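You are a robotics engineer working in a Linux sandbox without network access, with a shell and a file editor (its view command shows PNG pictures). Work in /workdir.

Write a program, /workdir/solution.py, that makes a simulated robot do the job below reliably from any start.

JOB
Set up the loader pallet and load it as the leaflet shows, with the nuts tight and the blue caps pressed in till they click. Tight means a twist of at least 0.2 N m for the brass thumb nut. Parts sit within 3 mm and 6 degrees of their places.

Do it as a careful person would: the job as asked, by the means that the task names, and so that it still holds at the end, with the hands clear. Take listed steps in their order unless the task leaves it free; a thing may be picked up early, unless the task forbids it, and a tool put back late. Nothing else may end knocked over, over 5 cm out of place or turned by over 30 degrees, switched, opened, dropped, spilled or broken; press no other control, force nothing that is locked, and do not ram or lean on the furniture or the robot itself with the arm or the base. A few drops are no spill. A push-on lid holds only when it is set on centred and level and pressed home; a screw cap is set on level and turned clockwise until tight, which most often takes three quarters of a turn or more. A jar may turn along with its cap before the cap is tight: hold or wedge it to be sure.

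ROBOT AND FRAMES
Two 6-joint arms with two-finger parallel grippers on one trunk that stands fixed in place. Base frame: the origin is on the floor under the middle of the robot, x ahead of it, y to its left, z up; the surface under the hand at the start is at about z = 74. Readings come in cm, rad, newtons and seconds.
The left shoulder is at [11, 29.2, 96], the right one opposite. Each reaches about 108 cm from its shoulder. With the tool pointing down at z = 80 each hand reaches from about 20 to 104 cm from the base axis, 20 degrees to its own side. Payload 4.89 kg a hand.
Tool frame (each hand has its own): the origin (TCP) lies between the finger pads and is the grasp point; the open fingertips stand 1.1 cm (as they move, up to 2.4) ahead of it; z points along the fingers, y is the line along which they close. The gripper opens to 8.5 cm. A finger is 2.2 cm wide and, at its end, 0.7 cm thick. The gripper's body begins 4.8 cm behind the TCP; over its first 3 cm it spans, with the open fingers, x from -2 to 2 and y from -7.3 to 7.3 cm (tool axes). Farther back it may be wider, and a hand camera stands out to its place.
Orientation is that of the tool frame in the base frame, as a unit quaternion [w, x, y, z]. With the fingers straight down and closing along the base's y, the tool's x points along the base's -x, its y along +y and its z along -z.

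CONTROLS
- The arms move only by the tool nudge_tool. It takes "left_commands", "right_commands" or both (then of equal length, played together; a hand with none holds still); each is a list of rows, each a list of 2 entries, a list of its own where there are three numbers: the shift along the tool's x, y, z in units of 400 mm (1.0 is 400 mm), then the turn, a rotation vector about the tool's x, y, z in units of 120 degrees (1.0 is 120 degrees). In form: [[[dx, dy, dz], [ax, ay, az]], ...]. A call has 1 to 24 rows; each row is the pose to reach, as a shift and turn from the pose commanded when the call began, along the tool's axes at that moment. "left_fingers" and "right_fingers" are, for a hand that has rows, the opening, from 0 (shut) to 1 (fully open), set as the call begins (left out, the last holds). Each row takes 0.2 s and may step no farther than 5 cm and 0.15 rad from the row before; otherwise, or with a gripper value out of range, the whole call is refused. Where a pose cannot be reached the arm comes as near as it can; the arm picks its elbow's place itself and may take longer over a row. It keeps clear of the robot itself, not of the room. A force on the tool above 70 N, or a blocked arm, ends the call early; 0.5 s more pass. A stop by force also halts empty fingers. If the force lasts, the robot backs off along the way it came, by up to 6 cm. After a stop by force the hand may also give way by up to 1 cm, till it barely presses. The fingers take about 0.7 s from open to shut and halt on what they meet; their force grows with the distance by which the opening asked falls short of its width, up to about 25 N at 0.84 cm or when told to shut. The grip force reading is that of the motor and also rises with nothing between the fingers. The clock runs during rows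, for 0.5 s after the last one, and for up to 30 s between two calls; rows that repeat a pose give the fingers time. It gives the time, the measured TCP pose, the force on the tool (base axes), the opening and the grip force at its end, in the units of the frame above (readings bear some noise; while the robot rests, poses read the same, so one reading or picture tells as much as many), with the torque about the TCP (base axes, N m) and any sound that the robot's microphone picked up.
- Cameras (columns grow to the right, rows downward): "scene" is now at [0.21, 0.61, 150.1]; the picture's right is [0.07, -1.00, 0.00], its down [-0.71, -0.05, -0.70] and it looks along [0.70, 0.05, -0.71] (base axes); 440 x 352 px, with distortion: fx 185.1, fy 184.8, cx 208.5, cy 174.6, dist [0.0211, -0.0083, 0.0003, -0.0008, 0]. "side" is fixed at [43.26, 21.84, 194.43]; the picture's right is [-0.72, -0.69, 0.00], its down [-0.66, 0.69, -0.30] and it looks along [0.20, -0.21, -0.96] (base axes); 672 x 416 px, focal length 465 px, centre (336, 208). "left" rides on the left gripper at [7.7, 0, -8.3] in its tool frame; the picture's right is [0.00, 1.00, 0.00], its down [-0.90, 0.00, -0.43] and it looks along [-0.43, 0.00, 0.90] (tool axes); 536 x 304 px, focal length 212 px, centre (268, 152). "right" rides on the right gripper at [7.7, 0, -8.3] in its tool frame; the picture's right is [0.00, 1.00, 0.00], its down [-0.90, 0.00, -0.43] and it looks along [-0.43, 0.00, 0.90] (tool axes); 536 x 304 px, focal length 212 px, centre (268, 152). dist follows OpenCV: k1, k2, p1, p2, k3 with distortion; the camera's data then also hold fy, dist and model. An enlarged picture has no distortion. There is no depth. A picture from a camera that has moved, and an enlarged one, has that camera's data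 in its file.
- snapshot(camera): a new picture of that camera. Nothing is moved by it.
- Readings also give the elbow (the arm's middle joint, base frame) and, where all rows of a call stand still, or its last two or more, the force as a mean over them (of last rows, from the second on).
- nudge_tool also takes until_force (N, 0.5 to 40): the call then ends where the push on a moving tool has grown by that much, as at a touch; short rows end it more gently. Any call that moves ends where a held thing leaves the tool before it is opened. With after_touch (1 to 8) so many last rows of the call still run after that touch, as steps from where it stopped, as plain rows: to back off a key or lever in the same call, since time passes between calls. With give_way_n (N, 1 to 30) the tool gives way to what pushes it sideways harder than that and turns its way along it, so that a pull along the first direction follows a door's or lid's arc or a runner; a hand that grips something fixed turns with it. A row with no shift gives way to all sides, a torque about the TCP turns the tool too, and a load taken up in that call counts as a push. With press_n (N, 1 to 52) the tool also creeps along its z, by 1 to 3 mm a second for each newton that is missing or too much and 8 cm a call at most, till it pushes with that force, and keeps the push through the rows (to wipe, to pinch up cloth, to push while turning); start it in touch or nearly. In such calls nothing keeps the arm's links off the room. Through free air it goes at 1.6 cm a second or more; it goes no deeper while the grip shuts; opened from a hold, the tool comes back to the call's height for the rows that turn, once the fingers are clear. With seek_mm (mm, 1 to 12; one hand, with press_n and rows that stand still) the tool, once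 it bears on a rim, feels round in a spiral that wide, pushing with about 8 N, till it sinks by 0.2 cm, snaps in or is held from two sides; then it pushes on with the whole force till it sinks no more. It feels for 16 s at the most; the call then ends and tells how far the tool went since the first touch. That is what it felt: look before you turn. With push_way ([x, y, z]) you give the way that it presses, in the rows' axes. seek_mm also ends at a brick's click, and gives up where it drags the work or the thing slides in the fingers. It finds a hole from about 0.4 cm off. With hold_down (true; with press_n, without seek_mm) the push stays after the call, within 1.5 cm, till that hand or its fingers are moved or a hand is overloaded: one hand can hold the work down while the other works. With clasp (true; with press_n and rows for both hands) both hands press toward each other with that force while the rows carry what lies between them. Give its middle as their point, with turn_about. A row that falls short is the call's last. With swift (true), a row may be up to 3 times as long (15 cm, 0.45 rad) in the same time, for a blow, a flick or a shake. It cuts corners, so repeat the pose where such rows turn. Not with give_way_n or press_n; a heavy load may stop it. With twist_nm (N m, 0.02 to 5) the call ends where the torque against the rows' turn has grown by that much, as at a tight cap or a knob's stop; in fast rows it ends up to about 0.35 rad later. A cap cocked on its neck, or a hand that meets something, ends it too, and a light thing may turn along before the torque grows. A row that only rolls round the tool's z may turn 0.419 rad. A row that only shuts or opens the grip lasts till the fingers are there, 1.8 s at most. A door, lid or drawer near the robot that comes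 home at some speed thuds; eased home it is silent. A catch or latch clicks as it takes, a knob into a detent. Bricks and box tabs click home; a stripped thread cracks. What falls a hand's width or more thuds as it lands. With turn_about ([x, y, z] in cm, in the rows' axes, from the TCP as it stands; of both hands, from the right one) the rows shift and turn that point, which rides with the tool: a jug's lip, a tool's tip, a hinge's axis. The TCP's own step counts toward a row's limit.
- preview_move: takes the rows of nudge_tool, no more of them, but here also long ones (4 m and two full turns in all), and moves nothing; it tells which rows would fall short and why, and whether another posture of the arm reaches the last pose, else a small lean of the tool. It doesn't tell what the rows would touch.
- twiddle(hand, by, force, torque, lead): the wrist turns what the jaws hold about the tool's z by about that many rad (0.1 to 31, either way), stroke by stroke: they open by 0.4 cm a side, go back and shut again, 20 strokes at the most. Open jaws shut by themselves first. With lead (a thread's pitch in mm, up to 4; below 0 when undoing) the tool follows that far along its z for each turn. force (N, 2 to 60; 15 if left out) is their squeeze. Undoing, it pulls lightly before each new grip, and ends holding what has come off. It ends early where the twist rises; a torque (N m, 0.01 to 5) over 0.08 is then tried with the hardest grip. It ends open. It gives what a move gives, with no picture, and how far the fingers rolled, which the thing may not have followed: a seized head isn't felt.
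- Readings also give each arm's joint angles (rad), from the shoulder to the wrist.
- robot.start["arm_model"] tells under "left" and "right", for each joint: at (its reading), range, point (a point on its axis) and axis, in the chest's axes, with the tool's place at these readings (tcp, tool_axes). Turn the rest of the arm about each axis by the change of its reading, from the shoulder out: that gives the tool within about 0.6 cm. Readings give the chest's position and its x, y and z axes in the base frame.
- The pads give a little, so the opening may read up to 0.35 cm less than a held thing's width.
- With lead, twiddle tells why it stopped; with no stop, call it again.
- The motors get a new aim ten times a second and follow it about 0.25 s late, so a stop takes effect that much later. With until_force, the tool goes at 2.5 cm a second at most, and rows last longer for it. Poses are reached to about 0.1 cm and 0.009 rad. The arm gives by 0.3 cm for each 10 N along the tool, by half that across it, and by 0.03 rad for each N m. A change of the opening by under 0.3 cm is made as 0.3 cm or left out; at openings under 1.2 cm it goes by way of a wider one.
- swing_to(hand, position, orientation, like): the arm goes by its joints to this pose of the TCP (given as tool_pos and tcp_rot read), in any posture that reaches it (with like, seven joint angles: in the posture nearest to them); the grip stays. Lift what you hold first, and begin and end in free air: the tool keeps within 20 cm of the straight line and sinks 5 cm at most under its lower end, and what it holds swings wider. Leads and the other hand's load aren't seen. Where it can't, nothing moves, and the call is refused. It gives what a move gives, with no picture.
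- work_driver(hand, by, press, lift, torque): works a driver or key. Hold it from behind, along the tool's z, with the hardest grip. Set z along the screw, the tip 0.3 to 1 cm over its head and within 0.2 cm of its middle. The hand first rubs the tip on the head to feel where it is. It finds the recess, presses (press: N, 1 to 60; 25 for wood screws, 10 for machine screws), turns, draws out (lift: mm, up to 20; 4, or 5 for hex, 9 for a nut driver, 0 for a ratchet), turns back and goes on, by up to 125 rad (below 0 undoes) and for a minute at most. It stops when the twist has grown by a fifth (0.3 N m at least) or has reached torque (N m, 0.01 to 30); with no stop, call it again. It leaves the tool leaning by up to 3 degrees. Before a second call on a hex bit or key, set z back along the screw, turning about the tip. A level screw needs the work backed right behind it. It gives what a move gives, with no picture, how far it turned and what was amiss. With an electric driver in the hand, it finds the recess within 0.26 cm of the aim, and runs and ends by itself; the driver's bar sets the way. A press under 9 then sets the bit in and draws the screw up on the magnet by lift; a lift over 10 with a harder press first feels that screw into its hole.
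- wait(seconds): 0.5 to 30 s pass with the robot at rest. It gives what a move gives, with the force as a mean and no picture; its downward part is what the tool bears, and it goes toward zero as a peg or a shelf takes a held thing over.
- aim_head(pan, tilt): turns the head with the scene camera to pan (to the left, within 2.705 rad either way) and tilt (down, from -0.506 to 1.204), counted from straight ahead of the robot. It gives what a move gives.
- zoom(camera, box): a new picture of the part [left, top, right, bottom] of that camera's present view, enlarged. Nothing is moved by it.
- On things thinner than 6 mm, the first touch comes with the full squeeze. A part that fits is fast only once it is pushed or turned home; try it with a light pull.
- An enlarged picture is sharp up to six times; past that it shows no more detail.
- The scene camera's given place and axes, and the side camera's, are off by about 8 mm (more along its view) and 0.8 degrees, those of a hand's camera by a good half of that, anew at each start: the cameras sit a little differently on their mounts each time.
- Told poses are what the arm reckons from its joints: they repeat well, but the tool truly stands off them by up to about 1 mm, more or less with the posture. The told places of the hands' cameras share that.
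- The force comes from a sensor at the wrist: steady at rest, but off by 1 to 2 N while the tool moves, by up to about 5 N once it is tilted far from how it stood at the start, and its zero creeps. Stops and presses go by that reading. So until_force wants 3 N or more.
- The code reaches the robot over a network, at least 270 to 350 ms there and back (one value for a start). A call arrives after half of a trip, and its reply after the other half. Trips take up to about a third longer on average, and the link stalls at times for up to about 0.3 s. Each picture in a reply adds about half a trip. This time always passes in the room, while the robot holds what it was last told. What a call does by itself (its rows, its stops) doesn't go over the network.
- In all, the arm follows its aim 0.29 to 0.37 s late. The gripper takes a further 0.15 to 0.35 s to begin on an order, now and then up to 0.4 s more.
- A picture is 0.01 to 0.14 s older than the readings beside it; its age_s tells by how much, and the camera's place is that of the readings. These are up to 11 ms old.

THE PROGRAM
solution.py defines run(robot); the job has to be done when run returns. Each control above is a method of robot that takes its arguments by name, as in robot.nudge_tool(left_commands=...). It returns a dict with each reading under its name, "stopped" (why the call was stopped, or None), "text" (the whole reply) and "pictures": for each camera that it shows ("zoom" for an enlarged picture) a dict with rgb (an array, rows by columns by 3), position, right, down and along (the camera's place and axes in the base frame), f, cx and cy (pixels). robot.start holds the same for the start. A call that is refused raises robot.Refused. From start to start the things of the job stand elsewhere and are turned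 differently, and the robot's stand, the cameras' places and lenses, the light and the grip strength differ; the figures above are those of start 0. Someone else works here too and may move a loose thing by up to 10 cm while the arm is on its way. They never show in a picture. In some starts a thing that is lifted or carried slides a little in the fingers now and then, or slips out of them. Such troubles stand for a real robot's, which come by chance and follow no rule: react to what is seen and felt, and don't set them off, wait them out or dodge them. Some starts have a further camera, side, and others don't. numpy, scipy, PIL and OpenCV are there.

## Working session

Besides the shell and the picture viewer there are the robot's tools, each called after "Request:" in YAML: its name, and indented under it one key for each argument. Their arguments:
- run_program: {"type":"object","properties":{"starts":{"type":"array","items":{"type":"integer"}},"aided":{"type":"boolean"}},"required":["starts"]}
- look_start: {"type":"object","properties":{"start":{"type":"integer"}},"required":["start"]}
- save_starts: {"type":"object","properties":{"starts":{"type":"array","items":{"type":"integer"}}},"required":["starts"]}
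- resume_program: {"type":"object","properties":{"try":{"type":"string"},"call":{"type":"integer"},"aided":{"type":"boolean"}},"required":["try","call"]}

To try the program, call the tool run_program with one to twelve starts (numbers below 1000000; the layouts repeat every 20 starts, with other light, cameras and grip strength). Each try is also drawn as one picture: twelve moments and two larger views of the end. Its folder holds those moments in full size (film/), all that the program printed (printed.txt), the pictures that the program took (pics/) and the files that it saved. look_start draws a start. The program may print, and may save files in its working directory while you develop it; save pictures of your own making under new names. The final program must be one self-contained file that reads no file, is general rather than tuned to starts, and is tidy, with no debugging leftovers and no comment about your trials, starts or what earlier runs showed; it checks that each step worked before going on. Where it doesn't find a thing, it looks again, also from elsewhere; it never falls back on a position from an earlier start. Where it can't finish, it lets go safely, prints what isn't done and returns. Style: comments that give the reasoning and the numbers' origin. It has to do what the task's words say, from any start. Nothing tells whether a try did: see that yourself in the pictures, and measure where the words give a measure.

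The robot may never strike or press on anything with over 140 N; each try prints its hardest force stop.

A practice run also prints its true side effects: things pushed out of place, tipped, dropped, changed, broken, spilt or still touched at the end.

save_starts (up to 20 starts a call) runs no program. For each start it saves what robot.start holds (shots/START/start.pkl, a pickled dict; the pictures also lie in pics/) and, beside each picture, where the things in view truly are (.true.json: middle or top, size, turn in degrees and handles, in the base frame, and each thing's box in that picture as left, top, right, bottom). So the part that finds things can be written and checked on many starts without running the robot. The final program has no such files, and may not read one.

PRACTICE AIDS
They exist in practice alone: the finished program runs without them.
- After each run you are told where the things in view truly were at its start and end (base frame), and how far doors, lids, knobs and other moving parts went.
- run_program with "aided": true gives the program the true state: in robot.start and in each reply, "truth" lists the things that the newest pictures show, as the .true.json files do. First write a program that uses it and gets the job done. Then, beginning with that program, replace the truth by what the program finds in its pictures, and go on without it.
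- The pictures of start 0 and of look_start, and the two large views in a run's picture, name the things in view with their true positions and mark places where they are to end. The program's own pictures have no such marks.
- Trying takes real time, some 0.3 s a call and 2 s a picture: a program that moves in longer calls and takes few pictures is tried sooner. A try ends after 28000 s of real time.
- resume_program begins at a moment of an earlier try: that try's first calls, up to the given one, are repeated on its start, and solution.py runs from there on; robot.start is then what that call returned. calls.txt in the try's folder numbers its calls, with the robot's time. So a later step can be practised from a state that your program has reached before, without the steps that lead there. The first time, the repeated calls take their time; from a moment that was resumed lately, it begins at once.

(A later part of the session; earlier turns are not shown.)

```bash
cd /workdir; ls; ls runs | tail -20; grep '#' runs/023_start48/moves.txt | tail -60
```

```text
__pycache__
dev
main.py
pics
runs
shots
solution.py
src
start0
021_start44
021_start45
021_start46
021_start47
021_start48
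021_start49
022_start50
022_start51
022_start52
022_start53
022_start54
022_start55
022_start56
022_start57
022_start58
022_start59
023_start46
023_start48
023_start51
023_start59
   # IDENT 187_close_look hub at [74.08 -8.88 80.18] -> [82.42 -9.09 80.66] tilt 172 dir 172 score 0.37 cpu 14
   # IDENT 189_close_look hub at [ 84.11 -20.86  80.18] -> [ 83.65 -16.03  81.16] tilt 74 dir 2 score -0.01 cpu 13
   # IDENT 191_close_look hub at [ 74.11 -20.88  80.18] -> [ 77.89 -24.87  69.04] tilt 17 dir -62 score 0.30 cpu 14
   # STRAY 195_look hub [83.1 -9.2] 0.27
   # IDENT 197_close_look hub at [83.09 -9.23 77.84] -> [83.19 -9.18 75.25] tilt 1 dir 101 score 0.60 cpu 6
   # STRAY 201_look hub [51.1  0.1] 0.21 [49.   5.8] 0.16
   # IDENT 203_close_look hub at [51.06  0.1  76.64] -> [46.73  1.89 77.64] tilt 73 dir 3 score -0.06 cpu 7
   # IDENT 205_close_look hub at [49.02  5.78 76.64] -> [45.61  6.12 80.23] tilt 67 dir 0 score -0.04 cpu 7
   # STRAY 209_look hub [83.7 -8.2] 0.11
   # STRAY 211_look hub [83.5 -8.3] 0.28
   # STRAY 212_look hub [83.4 -8. ] 0.10
   # STRAY 213_look hub [83.5 -9.6] 0.26
   # STRAY 214_look hub [83.4 -9.6] 0.31
   # STRAY 219_look hub [82.7 -9.3] 0.09
   # STEP hub view 221 cpu 518
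   # STRAY 223_look hub [82.4 -9. ] 0.24
   # STRAY 224_look hub [49.2  9.1] 0.05
   # IDENT 225_close_look hub at [82.38 -8.95 77.84] -> [83.19 -9.09 75.23] tilt 0 dir 178 score 0.60 cpu 5
   # IDENT 227_close_look hub at [49.22  9.13 76.64] -> [46.61  8.86 79.4 ] tilt 70 dir 1 score -0.07 cpu 5
   # STRAY 229_look hub [49.2 18.1] 0.23
   # IDENT 231_close_look hub at [49.17 18.08 76.64] -> [50.98 19.82 75.94] tilt 66 dir 172 score -0.05 cpu 6
   # STRAY 239_look hub [83.7 -9.6] 0.28
   # STRAY 240_look hub [84.  -9.7] 0.11
   # STRAY 241_look hub [111.8 -53. ] 0.28
   # STRAY 242_look hub [111.4 -52.1] 0.08 [102.9 -31.6] 0.06
   # IDENT 243_close_look hub at [111.83 -53.    76.64] -> [113.7  -53.64  71.71] tilt 28 dir 1 score -0.12 cpu 7
   # IDENT 245_close_look hub at [102.92 -31.56  76.64] -> [102.06 -32.13  75.27] tilt 67 dir 120 score 0.02 cpu 4
   # STRAY 247_look hub [111.7 -53.9] 0.30
   # STRAY 251_look hub [ 82.5 -10.7] 0.14
   # STEP hub view 253 cpu 574
   # IDENT 253_close_look hub at [84.05  3.14 80.18] -> [80.87  5.89 85.57] tilt 175 dir -136 score 0.22 cpu 16
   # IDENT 255_close_look hub at [74.05  3.12 80.18] -> [76.05 -1.44 84.1 ] tilt 110 dir 141 score 0.17 cpu 15
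   # IDENT 257_close_look hub at [84.08 -8.86 80.18] -> [83.18 -9.11 75.36] tilt 0 dir 101 score 0.63 cpu 13
   # IDENT 259_close_look hub at [74.08 -8.88 80.18] -> [83.03 -9.79 81.03] tilt 152 dir 146 score 0.22 cpu 10
   # IDENT 261_close_look hub at [ 84.11 -20.86  80.18] -> [ 78.05 -25.5   68.99] tilt 15 dir -47 score 0.46 cpu 15
   # IDENT 263_close_look hub at [ 74.11 -20.88  80.18] -> [ 71.02 -15.08  82.01] tilt 98 dir -44 score 0.04 cpu 9
   # STRAY 267_look hub [82.9 -9.3] 0.26
   # IDENT 269_close_look hub at [82.95 -9.28 77.84] -> [83.14 -9.09 75.28] tilt 1 dir -48 score 0.61 cpu 8
   # STRAY 276_look hub [102.2  11.4] 0.08
   # IDENT 277_close_look hub at [102.22  11.42  76.64] -> [98.19  7.07 78.51] tilt 116 dir 48 score 0.01 cpu 6
   # STRAY 279_look hub [ 93.3 -18.2] 0.14 [83.9 -8.6] 0.31 [68.  17.6] 0.18
   # IDENT 281_close_look hub at [67.96 17.57 76.64] -> [73.79 14.91 78.26] tilt 120 dir 172 score -0.03 cpu 8
   # IDENT 283_close_look hub at [ 93.34 -18.16  76.64] -> [ 99.69 -18.12  77.19] tilt 104 dir -174 score -0.04 cpu 4
   # STRAY 285_look hub [83.9 -8. ] 0.19
   # STRAY 286_look hub [83.9 -8.1] 0.21
   # STRAY 287_look hub [83.8 -9.6] 0.23
   # STRAY 293_look hub [82.2 -9.1] 0.06
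   # STEP hub view 295 cpu 711
   # STRAY 297_look hub [82.9 -8.5] 0.30
   # IDENT 299_close_look hub at [82.88 -8.51 77.84] -> [83.2  -9.03 75.24] tilt 1 dir -103 score 0.58 cpu 3
   # STRAY 301_look hub [50.6 26.7] 0.30
   # IDENT 303_close_look hub at [50.57 26.67 76.64] -> [47.92 27.3  76.74] tilt 81 dir 0 score -0.05 cpu 3
   # STRAY 311_look hub [84.4 -9.5] 0.19
   # STRAY 314_look hub [106.9 -30.7] 0.07
   # IDENT 315_close_look hub at [106.89 -30.67  76.64] -> [105.71 -29.14  78.73] tilt 170 dir 84 score 0.02 cpu 3
   # STRAY 317_look hub [112.3 -53.6] 0.24
   # IDENT 319_close_look hub at [112.29 -53.55  76.64] -> [115.17 -55.42  78.75] tilt 135 dir -167 score -0.19 cpu 3
   # STEP hub view 325 cpu 739
   # PRINT giving up: a hub is not to be found
   # PRINT not done: a hub is not in place; a blank is not in place; a blank is not in place; a blank is not in place; a marker is not in place
```

```bash
cd /workdir; cat src/h_job.py
```

```text
# --------------------------------------------------------------------- job

LEAD = 0.125 / (2 * np.pi)    # cm to a rad on the studs, M8
STROKE = 2 * ROLL_LIMIT - 0.7
NUT_PERCH = 0.7       # a nut rests this high over the plate before it is turned
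TIGHT = 0.2           # N m, from the job
TOUCH = 4.0           # N; the reading wanders by up to 2 N in a move
SEATED = 0.25         # a part that ends higher than this may stand on something
CENTRED = 0.17        # from a pocket's middle: the job's 0.3, less the plate's play and the camera's error
FASTENED = ('nut', 'cap')


class Job(Rig):
    def __init__(self, robot):
        super().__init__(robot)
        self.sites, self.planner = [], None
        self.strayed = []     # parts that have to be found again
        self.stance = None    # the last one that a hand went to
        self.searches = 0     # in a row without a find
        self.deadlocks = 0    # times that no way was found to go on

    # ---- seeing a part in the fingers and at its site

    def see_hold(self, arm, view):
        """Fits how the part lies in the fingers; it may have slid or swung between the pads."""
        shape, pivot, is_plate = arm.held.shape, invert(arm.hold)[:3, 3], arm.held.kind == 'plate'

        def fitted(start, spread, reach):
            spread = [*spread, 0.1 if is_plate else FIXED]
            x = fit([view], shape, lambda x: [invert(arm.mount) @ varied(start, x, pivot)], spread, reach)
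            return varied(start, x, pivot)

        def score(hold):
            return view.score(shape, view.tool @ hold)[0]

        if is_plate:
            swings = lattice([0], [0], [0, 0.4, 0.8], [0], span(0.3, 0.03), span(0.21, 0.03))
            tries = [view.search(shape, view.tool @ varied(arm.hold, swings, pivot), 0.45)]
        else:
            slides = [lattice(span(1, 0.2), [0], np.arange(-0.6, 2.5, 0.2), [0], [pitch], [0])
                      for pitch in span(MOST_TILT.get(arm.held.kind, np.pi), np.pi / 16)]
            tries = [view.search(shape, view.tool @ varied(arm.hold, slide, shape.middle), 0.25) for slide in slides]
        likeliest = [invert(view.tool) @ pose for pose, _ in sorted(tries, key=lambda found: -found[1])[:3]]
        near, *far = (fitted(start, [0.5, 0.1, 0.5, 0.03, 0.1], 0.5) for start in [arm.hold, *likeliest])
        # The camera tells a slide along the fingers poorly from one across them, so
        # each freer fit has to be clearly better than the one before.
        hold = near if is_plate else fitted(arm.hold, [0.3, 0.1, FIXED, FIXED, FIXED], 0.3)
        if score(near) > max(score(hold), 0.15) + 0.1:
            hold = near
        if max(map(score, far)) > max(score(hold), score(near), 0.3) + 0.1:
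            hold = max(far, key=score)
        arm.hold = hold
        if score(hold) < 0.3:
            arm.grip(0)    # if the part has only just slipped out, the fingers now close

    def unhidden(self, view, subject):
        """The view without the parts that stand round a thing or a site, hang over it or stand in a plate."""
        around = [thing for thing in self.bench.things if thing.kind not in ('plate', 'spacer')
                  and (subject.kind == 'plate' or length(thing.pose[:2, 3] - subject.pose[:2, 3]) > 1)]
        return view.without(around + ([view.arm.load] if view.arm.held else []))

    def see_site(self, view, site):
        """Where a site is in this view.  Part and mark share the camera's errors, so these cancel."""
        view, mark = self.unhidden(view, site.mark), site.mark
        turn = 0.005 if mark.shape.radius > 5 else FIXED
        pose = refine([view], mark.shape, mark.pose, [0.15, 0.15, FIXED, FIXED, FIXED, turn], 0.3)
        if view.score(mark.shape, pose)[0] < 0.4:
            return site.pose
        return pose @ invert(mark.pose) @ site.pose

    def see_placed(self, view, site):
        """The pose of the part that sits at a site, or None."""
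        view = self.unhidden(view, site)
        pose = settle([view], site.kind, site.pose)
        return pose if view.score(SHAPES[site.kind], pose)[0] > 0.35 and site.seats(pose) else None

    def confirm(self, site, view):
        """Checks that a part sits at its site, in this view or else in a closer one; gives its pose."""
        thing, pose = site.thing, self.see_placed(view, site)
        if pose is None:
            arm = self.face(thing.middle, 24, obstacles=self.bench.obstacles([thing]))
            pose = self.see_placed(arm.view(thing.points, 3), site) if arm else None
        if pose is None:
            site.thing, site.fault, thing.placed = None, None, False
            raise Lost(thing, 'does not show at its site')
        return pose

    def inspect(self):
        """Looks over the pallet for parts that have left their sites.  Spacers lie hidden; nuts and caps are fast."""
        arm = self.face(self.bench.at(0, 0, 2), 36)
        if arm:
            view = arm.view(self.bench.pallet.points, 2)
            for site in self.sites:
                if site.thing and site.kind not in ('spacer', *FASTENED):
                    self.confirm(site, view)

    # ---- taking and letting go

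    def hover(self, stance):
        """Goes over a stance, high enough for the camera to see past the fingers and their load."""
        arm, target, self.stance = stance.arm, stance.target, stance
        height = 8 if not arm.held else (target.depth if isinstance(target, Site) else 0) + 3.5
        opening = None if arm.held else stance.opening
        self.travel(arm, self.aloft(arm, raised(stance.tool, height), opening or arm.opening), opening)

    def is_over(self, stance):
        """Whether the hand can go straight down to the stance."""
        arm = stance.arm
        above = arm.drawn_in(raised(stance.tool, arm.aim[2, 3] - stance.tool[2, 3]))
        return length(above[:3, 3] - arm.aim[:3, 3]) < 1.5 and angle_between(above, arm.aim) < 0.12

    def pick(self, take):
        arm, thing = take.arm, take.target
        for _ in range(3):
            self.hover(take)
            thing.quality = 0    # this view comes last and is the nearest
            Survey(arm.view(), self.bench).update()
            if thing not in self.bench.things:
                raise Lost(thing, 'has gone from its place')
            take = self.planner.likewise(take, thing)
            if not take:
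                return
            if self.is_over(take):
                break
        else:
            raise Lost(thing, 'does not show where it stands')
        if abs(arm.opening - take.opening) > 0.3:
            arm.grip(take.opening)
        if arm.feel(take.tool, TOUCH, 0.5):
            if arm.pose[2, 3] > take.tool[2, 3] + 0.3:
                self.planner.failed.append(take.tool)
                raise Lost(thing, 'is not where the fingers went down')
            arm.rise(0.2)    # that was the table
        arm.grip(0)
        if abs(arm.opening - take.width) > 0.3:
            arm.grip(take.opening)
            self.planner.failed.append(take.tool)
            raise Lost(thing, 'was missed by the fingers')
        arm.hold = take.hold.copy()
        arm.hold[[0, 2], 3] = (invert(arm.pose) @ take.pose)[[0, 2], 3]    # along y the pads centre it
        if self.bench.on_stud(thing):
            self.unscrew(arm, thing, GRIPS['nut'][0] + 1.0)
        self.bench.things.remove(thing)
        arm.held, thing.failures = thing, 0
        arm.rise(3)

    def let_go(self, arm, opening):
        thing = arm.release()
        self.bench.things.append(thing)
        arm.grip(opening)
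        return thing

    def set_aside(self, arm, sites):
        """Puts the held part down on a free spot, as nearly upright as the hold allows."""
        thing, origin, stance = arm.held, arm.held.middle, self.planner.resting_place(arm, sites)
        if stance:
            self.hover(stance)
            view = arm.view()
            self.see_hold(arm, view)
            Survey(view, self.bench).update()
            stance = self.planner.loaded(arm, stance.target)
        if not stance:
            raise Trouble(f'there is no room to put down a {thing.kind}')
        if not self.is_over(stance):
            self.hover(stance)
        if not arm.feel(raised(stance.tool, 1), TOUCH, 0.5):
            arm.feel(raised(stance.tool, -0.2), TOUCH, 0.2)
        thing.failures += 1
        # If it stops early at one spot after another, the part hangs lower than is thought.
        if arm.pose[2, 3] > stance.tool[2, 3] + 0.6 and thing.failures < 5:
            self.bench.surface[self.bench.ground.cells(stance.target.points)] = OTHER
            raise Trouble(f'something is in the way under a {thing.kind}')
        settles = thing.kind != 'plate' and not self.bench.stands_plainly(stance.target)
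        self.let_go(arm, stance.opening + settles)
        thing.pose, thing.shifted = stance.pose, True
        arm.rise(3)
        if settles:
            self.strayed.append(thing)
        elif thing.kind == 'plate':
            self.look(origin, 30)    # it may have hidden something

    # ---- fitting

    def insert(self, arm, site, pose):
        """Lowers the held part into its site; tells whether it has gone in."""
        def gap():
            return arm.load.pose[2, 3] - pose[2, 3] - perch

        perch = {'nut': NUT_PERCH, 'cap': 0.11}.get(site.kind, 0)   # a cap stands proud till it is pressed
        goal = pose @ invert(arm.hold)
        if not arm.feel(raised(goal, site.depth + 0.5), TOUCH, 0.5):
            arm.feel(raised(goal, perch - 0.15), TOUCH + 1, 0.2)
        # Feeling round would drag a hub about its pocket, and the bore's chamfer mostly guides a cap in.
        if site.kind == 'cap' and gap() > SEATED:
            arm.press(10, 8)
        # A nut on the stud's rim is hardly higher than one on its middle, so it always feels round.
        if site.kind == 'nut' or SEATED < gap() < site.depth + 0.3:
            arm.press(8, seek_mm=3 if site.kind == 'nut' else 4)
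            if gap() > SEATED:
                arm.feel(raised(arm.aim, -gap() - 0.15), TOUCH + 1, 0.2)
        # A part on a rim is a whole depth too high; under half of that it has only slid in the fingers.
        return abs(gap()) < {'nut': 0.35, 'plate': 0.35}.get(site.kind, site.depth / 2)

    def holds_fast(self, arm):
        """A light pull: a hand that can't follow by 0.22 cm pulls with 5 N, less than a hub weighs."""
        start = arm.pose
        arm.glide(start)
        before = arm.pose[2, 3]
        arm.glide(raised(start, 0.22))
        fast = arm.pose[2, 3] < before + 0.08
        arm.glide(start)
        return fast

    def click_in(self, arm):
        """A cap clicks at about 19 N."""
        arm.heard = ''
        for force in (28, 42):
            arm.press(force, 8)
            if 'snap' in arm.heard or 'click' in arm.heard:
                return True
        return self.holds_fast(arm)

    def screw(self, arm, axis, angle, step, **options):
        """Turns the hand clockwise about an upright axis; with a nut in its fingers it follows the thread.

        Gives the point on the axis, moved along with the nut, and whether the turn was stopped.
        """
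        start, before = arm.aim, arm.posture(arm.pose)[1]
        feed = LEAD * UP * (arm.opening < GRIPS['nut'][0] + 0.3)
        angles = np.linspace(0, angle, int(abs(angle) / step + 0.999) + 1)[1:]
        rows = frame(axis - np.outer(angles, feed)) @ spin(-angles) @ frame(-axis) @ start
        stopped = False
        for first in range(0, len(rows), ROWS):
            stopped = stopped or arm.send(rows[first:first + ROWS], **options)['stopped']
        return axis - (before - arm.posture(arm.pose)[1]) * feed, stopped

    def wind_back(self, arm, axis, way):
        """Sets the open hand square over a nut, ready for a whole stroke: clockwise (1) or the other way (-1)."""
        upright = frame(axis) @ spin(yaw_of(arm.aim @ DOWN)) @ invert(ideal_hold('nut', 0))
        arm.glide(upright)
        self.screw(arm, axis, arm.posture(upright)[1] - way * (ROLL_LIMIT - 0.15), ROW_ROLL)

    def start_nut(self, arm):
        """The first stroke, which takes the thread; tells whether it did."""
        self.screw(arm, arm.load.pose[:3, 3], FIRST_STROKE, ROW_TURN)
        return self.holds_fast(arm)

    def tighten(self, arm, site, axis, opening):
        """Spins a started nut down stroke by stroke, then measures the twist in small steps."""
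        for _ in range(14):    # twice as many as the thread takes
            self.wind_back(arm, axis, 1)
            zero = arm.twist
            arm.grip(0)
            if abs(arm.opening - GRIPS['nut'][0]) > 0.3:
                arm.grip(opening)
                return False
            near = axis[2] - site.pose[2, 3] < 0.2
            axis, stopped = self.screw(arm, axis, STROKE, ROW_ROLL / (2 if near else 1), twist_nm=0.12)
            twists = [0]
            while stopped and len(twists) < 16 and max(twists) < 1.5 * TIGHT:
                self.screw(arm, axis, 0.04, 0.04)
                twists.append(arm.twist - zero)
            arm.grip(opening)
            if max(twists) > 1.2 * TIGHT:
                return True
        return False

    def unscrew(self, arm, nut, opening):
        """Spins a nut up stroke by stroke, till a light pull lifts it."""
        for _ in range(14):
            arm.grip(opening)
            self.wind_back(arm, nut.pose[:3, 3], -1)
            arm.grip(0)
            nut.pose = frame(self.screw(arm, nut.pose[:3, 3], -STROKE, ROW_ROLL)[0])
            if not self.holds_fast(arm):
                return
        arm.grip(opening)
        raise Trouble('a nut does not come off')

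    def fill(self, site, thing, pose):
        site.thing, thing.placed, thing.pose = thing, True, pose
        # A hub has 2 mm of play in its pocket, and its cap has to follow.
        for cap in self.sites:
            if site.kind == 'hub' and cap.kind == 'cap' and cap.mark.collides(thing):
                cap.pose, cap.mark.pose = pose @ invert(cap.mark.pose) @ cap.pose, pose

    def review(self, put, site):
        """Looks at a site from over the stance; gives the way from its part to its middle."""
        arm, thing = put.arm, site.thing
        self.travel(arm, self.aloft(arm, raised(put.tool, 8), arm.opening))
        view = arm.view(thing.points, 3)
        self.fill(site, thing, self.confirm(site, view))
        return (self.see_site(view, site) - thing.pose)[:3, 3]

    def centre(self, put):
        """Sets a hub or blank back to its pocket's middle if need be: it has 0.28 cm of play to the corners."""
        arm, pockets = put.arm, [site for site in self.sites if site.kind in LARGE and site.thing]
        site = min(pockets, key=lambda site: length(site.pose[:2, 3] - put.pose[:2, 3]))
        for _ in range(3):
            shift = self.review(put, site)
            take = length(shift) > CENTRED and Planner(self.bench, [arm]).first([site.thing], [put.target.thing])
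            if not take:
                return
            self.hover(take)
            if not arm.feel(take.tool, TOUCH, 0.5):
                arm.grip(0)
                lifted = raised(arm.aim, 0.4)    # the arm gives by half of that under the weight
                arm.send([lifted, lifted, frame(shift) @ lifted])
                arm.feel(raised(arm.aim, -0.55), TOUCH + 1, 0.2)
                arm.grip(take.opening)
            arm.rise(3)

    def place(self, put):
        arm, site, thing = put.arm, put.target, put.arm.held
        thing.failures += 1
        for _ in range(3):
            self.hover(put)
            view = arm.view(np.vstack([arm.load.points, Thing(site.kind, site.pose).points]), 4)
            self.see_hold(arm, view)
            put = self.planner.loaded(arm, site)
            if not put:
                return
            if self.is_over(put):
                break
        else:
            raise Trouble(f'a {site.kind} keeps moving in the fingers')
        if not self.insert(arm, site, self.see_site(view, site) @ invert(site.pose) @ put.pose):
            raise Trouble(f'a {site.kind} did not go in')
        if site.kind == 'cap' and not self.click_in(arm):
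            raise Trouble('a cap did not click')
        if site.kind == 'nut' and not self.start_nut(arm):
            raise Trouble('a nut did not take the thread')
        opening = GRIPS['nut'][0] + 1.0 if site.kind == 'nut' else put.opening
        axis = self.let_go(arm, opening).pose[:3, 3]
        self.fill(site, thing, site.pose)
        if site.kind == 'nut':
            site.fault = 'is not tight'
            if self.tighten(arm, site, axis, opening):
                site.fault = None
        arm.rise(3)
        if site.kind in ('cap', *LARGE):
            self.centre(put)
        elif site.fault or site.kind != 'nut':    # the twist has proved a tight nut
            self.review(put, site)

    # ---- the order of work

    def recover(self, thing):
        """Looks for a part round the place where it was last known."""
        if thing in self.bench.things:
            self.bench.things.remove(thing)
        self.seek(thing.kind, at_height(thing.middle[:2] + np.vstack([(0, 0), ring_of(14, 4)]), TABLE_Z))
        if thing.kind in LARGE and self.bench.over_pallet(thing.middle, 6):
            self.comb_pallet(thing.kind)

    def search(self, kind):
        """Looks for a part all over the table from other places, then under the plates, then for a fallen one."""
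        self.searches += 1
        if self.searches > 6:
            raise Stuck(f'a {kind} is not to be found')
        plates = [plate for plate in self.bench.loose('plate') if not plate.shifted]
        if plates and self.searches > 1:
            # Spacers and nuts are laid out on the left, so the plate there is the likelier one.
            take = self.planner.first([max(plates, key=lambda plate: plate.pose[1, 3])])
            if take:
                return self.pick(take)
        if kind in LARGE and self.searches % 2:
            self.comb_pallet(kind)
            if self.bench.loose(kind):
                return
        if self.searches > 1:
            self.check_leaflet()
        targets = [target for arm in self.arms for target in self.survey_spots(arm, 9 * (-1) ** self.searches)]
        self.seek(kind, targets, fallen=self.searches > 1, slant=0.1 * (self.searches % 5))

    def reopen(self, things):
        """A part in a pocket leaves the fingers no room, so that plate and its nuts count as loose again."""
        middles = [thing.middle for thing in things]
        for plate in [site for site in self.sites if site.kind == 'plate' and site.thing]:
            if np.all(np.abs(apply(invert(plate.pose), middles)) < (11, 3, 1.2), 1).any():
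                for site in self.sites:
                    in_row = abs((invert(plate.pose) @ site.pose)[1, 3]) < 1
                    if in_row and site.thing and site.kind in ('plate', 'nut'):
                        site.thing.placed, site.thing, site.fault = False, None, None

    def step(self, sites):
        """One thing to do for these sites, which are all of the kind that is due."""
        kind, planner = sites[0].kind, self.planner
        for arm in self.arms:
            if arm.held:
                baffled = arm.held.failures >= 2    # a fresh grip may help, or something is amiss on the pallet
                ready = arm.held.kind == kind and not is_fallen(arm.held) and not baffled
                put = cheapest(planner.loaded(arm, site) for site in sites if ready)
                if put:
                    return self.place(put)
                self.set_aside(arm, sites)
                return self.inspect() if baffled else None
        if self.strayed:
            self.recover(self.strayed[-1])
            self.strayed.pop()
            return
        things = self.bench.loose(kind)
        if not things:
            return self.search(kind)
        self.searches = 0
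        for site, thing in itertools.product(sites, things):
            if kind not in FASTENED and site.seats(thing.pose) and not planner.hemmed_in(site, [thing]):
                return self.fill(site, thing, thing.pose)    # it has fallen into place
        take = planner.direct(things, sites)
        if not take:
            # It goes by way of a free spot, unless something else has to move first.
            take = planner.first(things)
            if not (take and planner.first(sites, [take.target])):
                take = planner.culprit(sites if take else things)
        if take:
            return self.pick(take)
        self.deadlocks += 1
        if self.deadlocks > 6:
            raise Stuck(f'no {kind} can be brought to its site')
        if self.deadlocks % 2 == 0:
            return self.reopen(self.bench.loose())
        # What is known of these parts, or of those on the pallet, may be wrong: they are found anew.
        self.strayed = [thing for thing in self.bench.loose()
                        if thing in things or self.bench.over_pallet(thing.middle)]

    def work(self):
        """Goes on step by step.  The 20 parts take two steps each; the rest is for mishaps."""
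        troubles = 0
        for _ in range(200):
            self.stance = None
            try:
                if not self.sites:
                    self.prepare()
                    self.sites, self.planner = lay_out(self.bench.pallet.pose), Planner(self.bench, self.arms)
                waiting = [site for site in self.sites if not site.thing]
                if not waiting:
                    return self.inspect()
                self.step([site for site in waiting if site.kind == waiting[0].kind])
            except (Trouble, self.robot.Refused) as trouble:
                print(trouble)
                troubles += 1
                if troubles > (40 if self.sites else 2):
                    raise Stuck('too much has gone wrong')
                if isinstance(trouble, Lost):
                    self.strayed.append(trouble.thing)
                elif self.stance:
                    self.planner.failed.append(self.stance.tool)
        raise Stuck('the work does not get on')

    def lower(self, arm):
        """Lets go of a part for which no spot was found, once it bears on whatever is beneath."""
        arm.feel(raised(arm.aim, TABLE_Z - arm.load.points[:, 2].min() - 0.5), TOUCH, 0.5)
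        self.let_go(arm, arm.opening + 1.5)
        arm.rise(3)

    def withdraw(self):
        """Puts down whatever is held and takes the hands clear, whichever of that can be done."""
        for arm in self.arms if self.bench else ():
            for action in (lambda: arm.held and self.set_aside(arm, []), lambda: arm.held and self.lower(arm),
                           lambda: self.park(arm)):
                try:
                    action()
                except (Trouble, self.robot.Refused) as trouble:
                    print(trouble)

    def report(self):
        undone = [site for site in self.sites if site.fault or not site.thing]
        faults = [f'a {site.kind} {site.fault or "is not in place"}' for site in undone]
        if not self.sites:
            faults = ['nothing has been fitted']
        print('not done: ' + '; '.join(faults) if faults else 'done')


def run(robot):
    job = Job(robot)
    try:
        job.work()
    except Stuck as reason:
        print('giving up:', reason)
    finally:
        job.withdraw()
        job.report()
```

```bash
cd /workdir; grep '#' runs/023_start48/moves.txt | grep -v -e STRAY -e IDENT | sed -n '1,400p' | grep -n -e MISAIM -e PLACED -e SHIFT -e PRINT -e CENTR -e INSERT | tail -40; cat dev/tail.py; cat dev/x_offset.py
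```

```text
39:   # PLACED 053_review plate [-0.02 -0.2  -0.08  0.03 -0.2  -0.01] [0.89 0.99]
46:   # INSERT plate gap -0.02 True xy [-0.03 -0.01]
47:   # PLACED 056_review plate [ 0.01 -0.05  0.02  0.03  0.26  0.  ] [0.89 1.  ]
54:   # INSERT nut gap 0.07 True xy [-0.08  0.01]
61:   # INSERT nut gap 0.06 True xy [ 0.01 -0.01]
68:   # INSERT nut gap 0.04 True xy [ 0.04 -0.01]
80:   # INSERT nut gap 0.07 True xy [-0.05 -0.  ]
87:   # MISAIM hub [0.2 0. ]
88:   # INSERT hub gap -0.00 True xy [-0.01  0.  ]
89:   # PLACED 069_review hub [ 0.2  -0.12 -0.   -0.   -0.    0.23] [0.83 1.  ]
91:   # SHIFT hub [ 83.5 -16.9] [-0.24 -0.03] CENTRING
92:   # PLACED 070_review hub [ 0.01 -0.14 -0.   -0.   -0.    3.48] [0.83 0.98]
94:   # SHIFT hub [ 83.5 -16.9] [-0.06 -0.03] 
100:   # MISAIM hub [0.2 0. ]
101:   # INSERT hub gap 0.03 True xy [ 0.03 -0.01]
102:   # PLACED 073_review hub [ 0.23 -0.16  0.    0.    0.    0.22] [0.56 1.  ]
104:   # SHIFT hub [83.5 -0.9] [-0.23 -0.03] CENTRING
105:   # PLACED 074_review hub [ 0.08 -0.23 -0.   -0.   -0.    0.79] [0.8 1. ]
107:   # SHIFT hub [83.5 -0.9] [-0.06  0.05] 
113:   # MISAIM hub [0.  0.2]
114:   # INSERT hub gap 0.03 True xy [ 0.03 -0.01]
115:   # PLACED 077_review hub [ 0.04 -0.03 -0.   -0.   -0.    1.54] [0.83 1.  ]
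117:   # SHIFT hub [83.5 -8.9] [-0.05 -0.17] CENTRING
118:   # PLACED 078_review hub [ 0.02 -0.21 -0.   -0.   -0.    2.42] [0.84 1.  ]
120:   # SHIFT hub [83.5 -8.9] [-0.07  0.02] 
126:   # MISAIM cap [0.07 0.16]
127:   # INSERT cap gap -0.03 True xy [ 0.02 -0.06]
128:   # PLACED 081_review hub [ 0.13 -0.14  0.   -0.   -0.    2.39] [0.7 1. ]
130:   # SHIFT cap [83.5 -0.9] [-0.11 -0.03] 
136:   # MISAIM cap [-0.15  0.17]
137:   # INSERT cap gap -0.03 True xy [ 0.15 -0.28]
138:   # PLACED 084_review hub [-0.02 -0.21  0.   -0.   -0.   -1.47] [0.71 1.  ]
140:   # SHIFT cap [ 83.5 -16.9] [-0.04  0.01] 
146:   # MISAIM cap [ 0.18 -0.03]
147:   # INSERT cap gap -0.08 True xy [-0.64 -0.12]
148:   # PLACED 087_review hub NONE [0.27 1.  ]
149:   # PLACED 088_confirm hub NONE [0.28 0.79]
150:   # PRINT a hub does not show at its site
159:   # PRINT giving up: a hub is not to be found
160:   # PRINT not done: a hub is not in place; a blank is not in place; a blank is not in place; a blank is not in place; a marker is not in place


# ======== development hooks ========
import pickle as _pk, sys as _sys, time as _time, traceback as _tb
_n = [0]; _t = [0]
np.set_printoptions(suppress=True, precision=2, linewidth=200)
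_log = open('moves.txt', 'w')
def _say(*a):
    _log.write('   # ' + ' '.join(str(x) for x in a) + '\n'); _log.flush()
def _d6(a, b, pivot=(0, 0, 0)):
    return np.r_[spot(b, pivot) - spot(a, pivot), np.degrees(turn_of(b @ invert(a)))].round(2)
def _att(p): return '%s tilt %.0f dir %.0f' % (p[:3, 3].round(2), np.degrees(tilt_of(p)), np.degrees(np.arctan2(p[1, 2], p[0, 2])))
def _wrap(cls, name, after=None, before=None):
    old = getattr(cls, name) if cls else globals()[name]
    def _w(*a, **k):
        memo = before(*a, **k) if before else None
        r = old(*a, **k)
        if after: after(memo, r, *a, **k)
        return r
    if cls: setattr(cls, name, _w)
    else: globals()[name] = _w
def _callers(skip=1):
    f = _sys._getframe(skip + 1); names = []
    while f and f.f_code.co_name != 'run':
        if f.f_code.co_name[0] not in '_<': names.append(f.f_code.co_name)
        f = f.f_back
    return names
def _vi(m, r, self, picture, arm=None):
    self.tag = '%03d_%s' % (_n[0], [n for n in _callers() if n != 'view'][0]); _n[0] += 1
    d = dict(picture); d['png'] = cv2.imencode('.png', d.pop('rgb'))[1]
    if arm: d.update(arm=arm.name, pose=arm.pose, opening=arm.opening, mount=arm.mount, held=arm.held and arm.held.kind, hold=arm.hold)
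    _pk.dump(d, open('v%s.pkl' % self.tag, 'wb'))
_wrap(View, '__init__', _vi)
_oread = Arm.read
def _read(self, r):
    _oread(self, r); self._r = r; _t[0] = r['t']; return r
Arm.read = _read
_os = Arm.send
def _send(self, poses, opening=None, **o):
    try: return _os(self, poses, opening, **o)
    finally:
        r = self._r; o.pop('push_way', 0)
        _log.write('%.1f %s %s rows %d op %s %s -> %s err %s roll %.2f lean %.0f F %s Mz %.2f w %.2f %s %s\n' % (r['t'], self.name[0], '<'.join(_callers(0)[:3]), len(poses), opening and round(opening, 2), o or '', np.round(self.pose[:3, 3], 2).tolist(), np.round(self.pose[:3, 3] - poses[-1][:3, 3], 2).tolist(), self.posture(self.pose)[1], np.degrees(lean_of(self.pose)), self.force.tolist(), self.twist, self.opening, (r.get('stopped') or '')[:110], ' | '.join(l[:200] for l in r['text'].split('\n') if not l.startswith(('left', 'right', 't:', 'chest', 'head ', 'stopped')))[:300]))
        _log.flush()
Arm.send = _send
_wrap(Job, 'see_hold', lambda old, r, self, arm, view: _say('HOLD', view.tag, arm.held.kind, _d6(old, arm.hold, invert(old)[:3, 3]), np.round([view.score(arm.held.shape, view.tool @ h)[0] for h in (old, arm.hold)], 2)), lambda self, arm, view: arm.hold)
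_wrap(Job, 'see_site', lambda m, r, self, view, site: _say('SITE', view.tag, site.mark.kind.replace(' ', '_'), _d6(site.pose, r), 'fallback' if r is site.pose else ''))
_wrap(Job, 'see_placed', lambda m, r, self, view, site: _say('PLACED', view.tag, site.kind, *(('NONE', np.round(self.unhidden(view, site).score(SHAPES[site.kind], settle([view], site.kind, site.pose)), 2)) if r is None else (_d6(site.pose, r), np.round(self.unhidden(view, site).score(SHAPES[site.kind], r), 2)))))
_wrap(Job, 'pick', None, lambda self, take: _say('PICK', take.target.kind, take.arm.name, 'cost %.2f' % take.cost, _att(take.target.pose), 'lean %.0f width %.1f' % (np.degrees(lean_of(take.tool)), take.width), ''.join(sorted(t.kind[0] for t in self.bench.loose()))))
_wrap(Job, 'insert', lambda m, r, self, arm, site, pose: _say('INSERT', site.kind, 'gap %.2f' % (arm.load.pose[2, 3] - pose[2, 3] - {'nut': NUT_PERCH, 'cap': 0.11}.get(site.kind, 0)), r, 'xy', (arm.load.pose - pose)[:2, 3]))
_wrap(Job, 'tighten', lambda m, r, *a: _say('TIGHT', r))
_wrap(Planner, 'resting_place', lambda m, r, self, arm, sites: _say('REST', arm.held.kind, bool(r) and (_att(r.pose), 'lean %.0f cost %.2f' % (np.degrees(lean_of(r.tool)), r.cost)), 'cpu %.0f' % (_time.process_time() - m)), lambda *a: _time.process_time())
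_wrap(None, 'identify', lambda m, r, views, kind, point, *a: _say('IDENT', views[0].tag, kind, 'at', point, '->', _att(r[0]), 'score %.2f' % r[1], 'cpu %.0f' % (_time.process_time() - m)), lambda *a: _time.process_time())
_wrap(Survey, 'strays', lambda m, r, self, kind: r and _say('STRAY', self.view.tag, kind, *['%s %.2f' % (p[:2].round(1), s) for p, s in r[:6]]))
_print = print
def print(*a):
    _print('%.0f' % _t[0], *a); _say('PRINT', *a)
def _state(self, what):
    st = dict(pallet=self.bench.pallet.pose, furniture=[(t.kind, t.pose) for t in self.bench.furniture], surface=self.bench.surface,
              things=[(t.kind, t.pose, t.placed, t.quality) for t in self.bench.things], mounts=[a.mount for a in self.arms])
    _pk.dump(st, open('state%03d.pk' % _n[0], 'wb'))
    _say('STEP', what, 'view', _n[0], 'cpu %.0f' % _time.process_time())
_wrap(Job, 'step', None, lambda self, sites: _state(self, sites[0].kind))
_orun = run
def run(robot):
    try: _orun(robot)
    except Exception: _print(_tb.format_exc()[-900:])
_wrap(Job, 'unscrew', lambda m, r, self, arm, nut, o: _say('UNSCREW', nut.pose[:3, 3]))
_wrap(Job, 'reopen', lambda m, r, self, things: _say('REOPEN', [s.kind for s in self.sites if not s.thing]))
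_wrap(Job, 'review', lambda m, r, self, put, site: site.kind in LARGE and _say('SHIFT', put.target.kind, site.pose[:2, 3].round(1), r[:2], 'CENTRING' * bool(length(r) > CENTRED)))


# ---- test only: mis-aim hubs, blanks and caps
_oinsert = Job.insert
_rng = {}
def _insert(self, arm, site, pose):
    rng = _rng.setdefault('r', np.random.default_rng(int(abs(sum(self.robot.start['left_tool_pos'])) * 100)))
    d = np.zeros(3)
    if site.kind in LARGE and rng.random() < 0.5: d[rng.integers(2)] = rng.choice([-0.2, 0.2])
    if site.kind == 'cap': d[:2] = rng.uniform(0.08, 0.26) * unit(rng.normal(size=2))
    if d.any(): _say('MISAIM', site.kind, d[:2])
    return _oinsert(self, arm, site, frame(d) @ pose)
Job.insert = _insert
```

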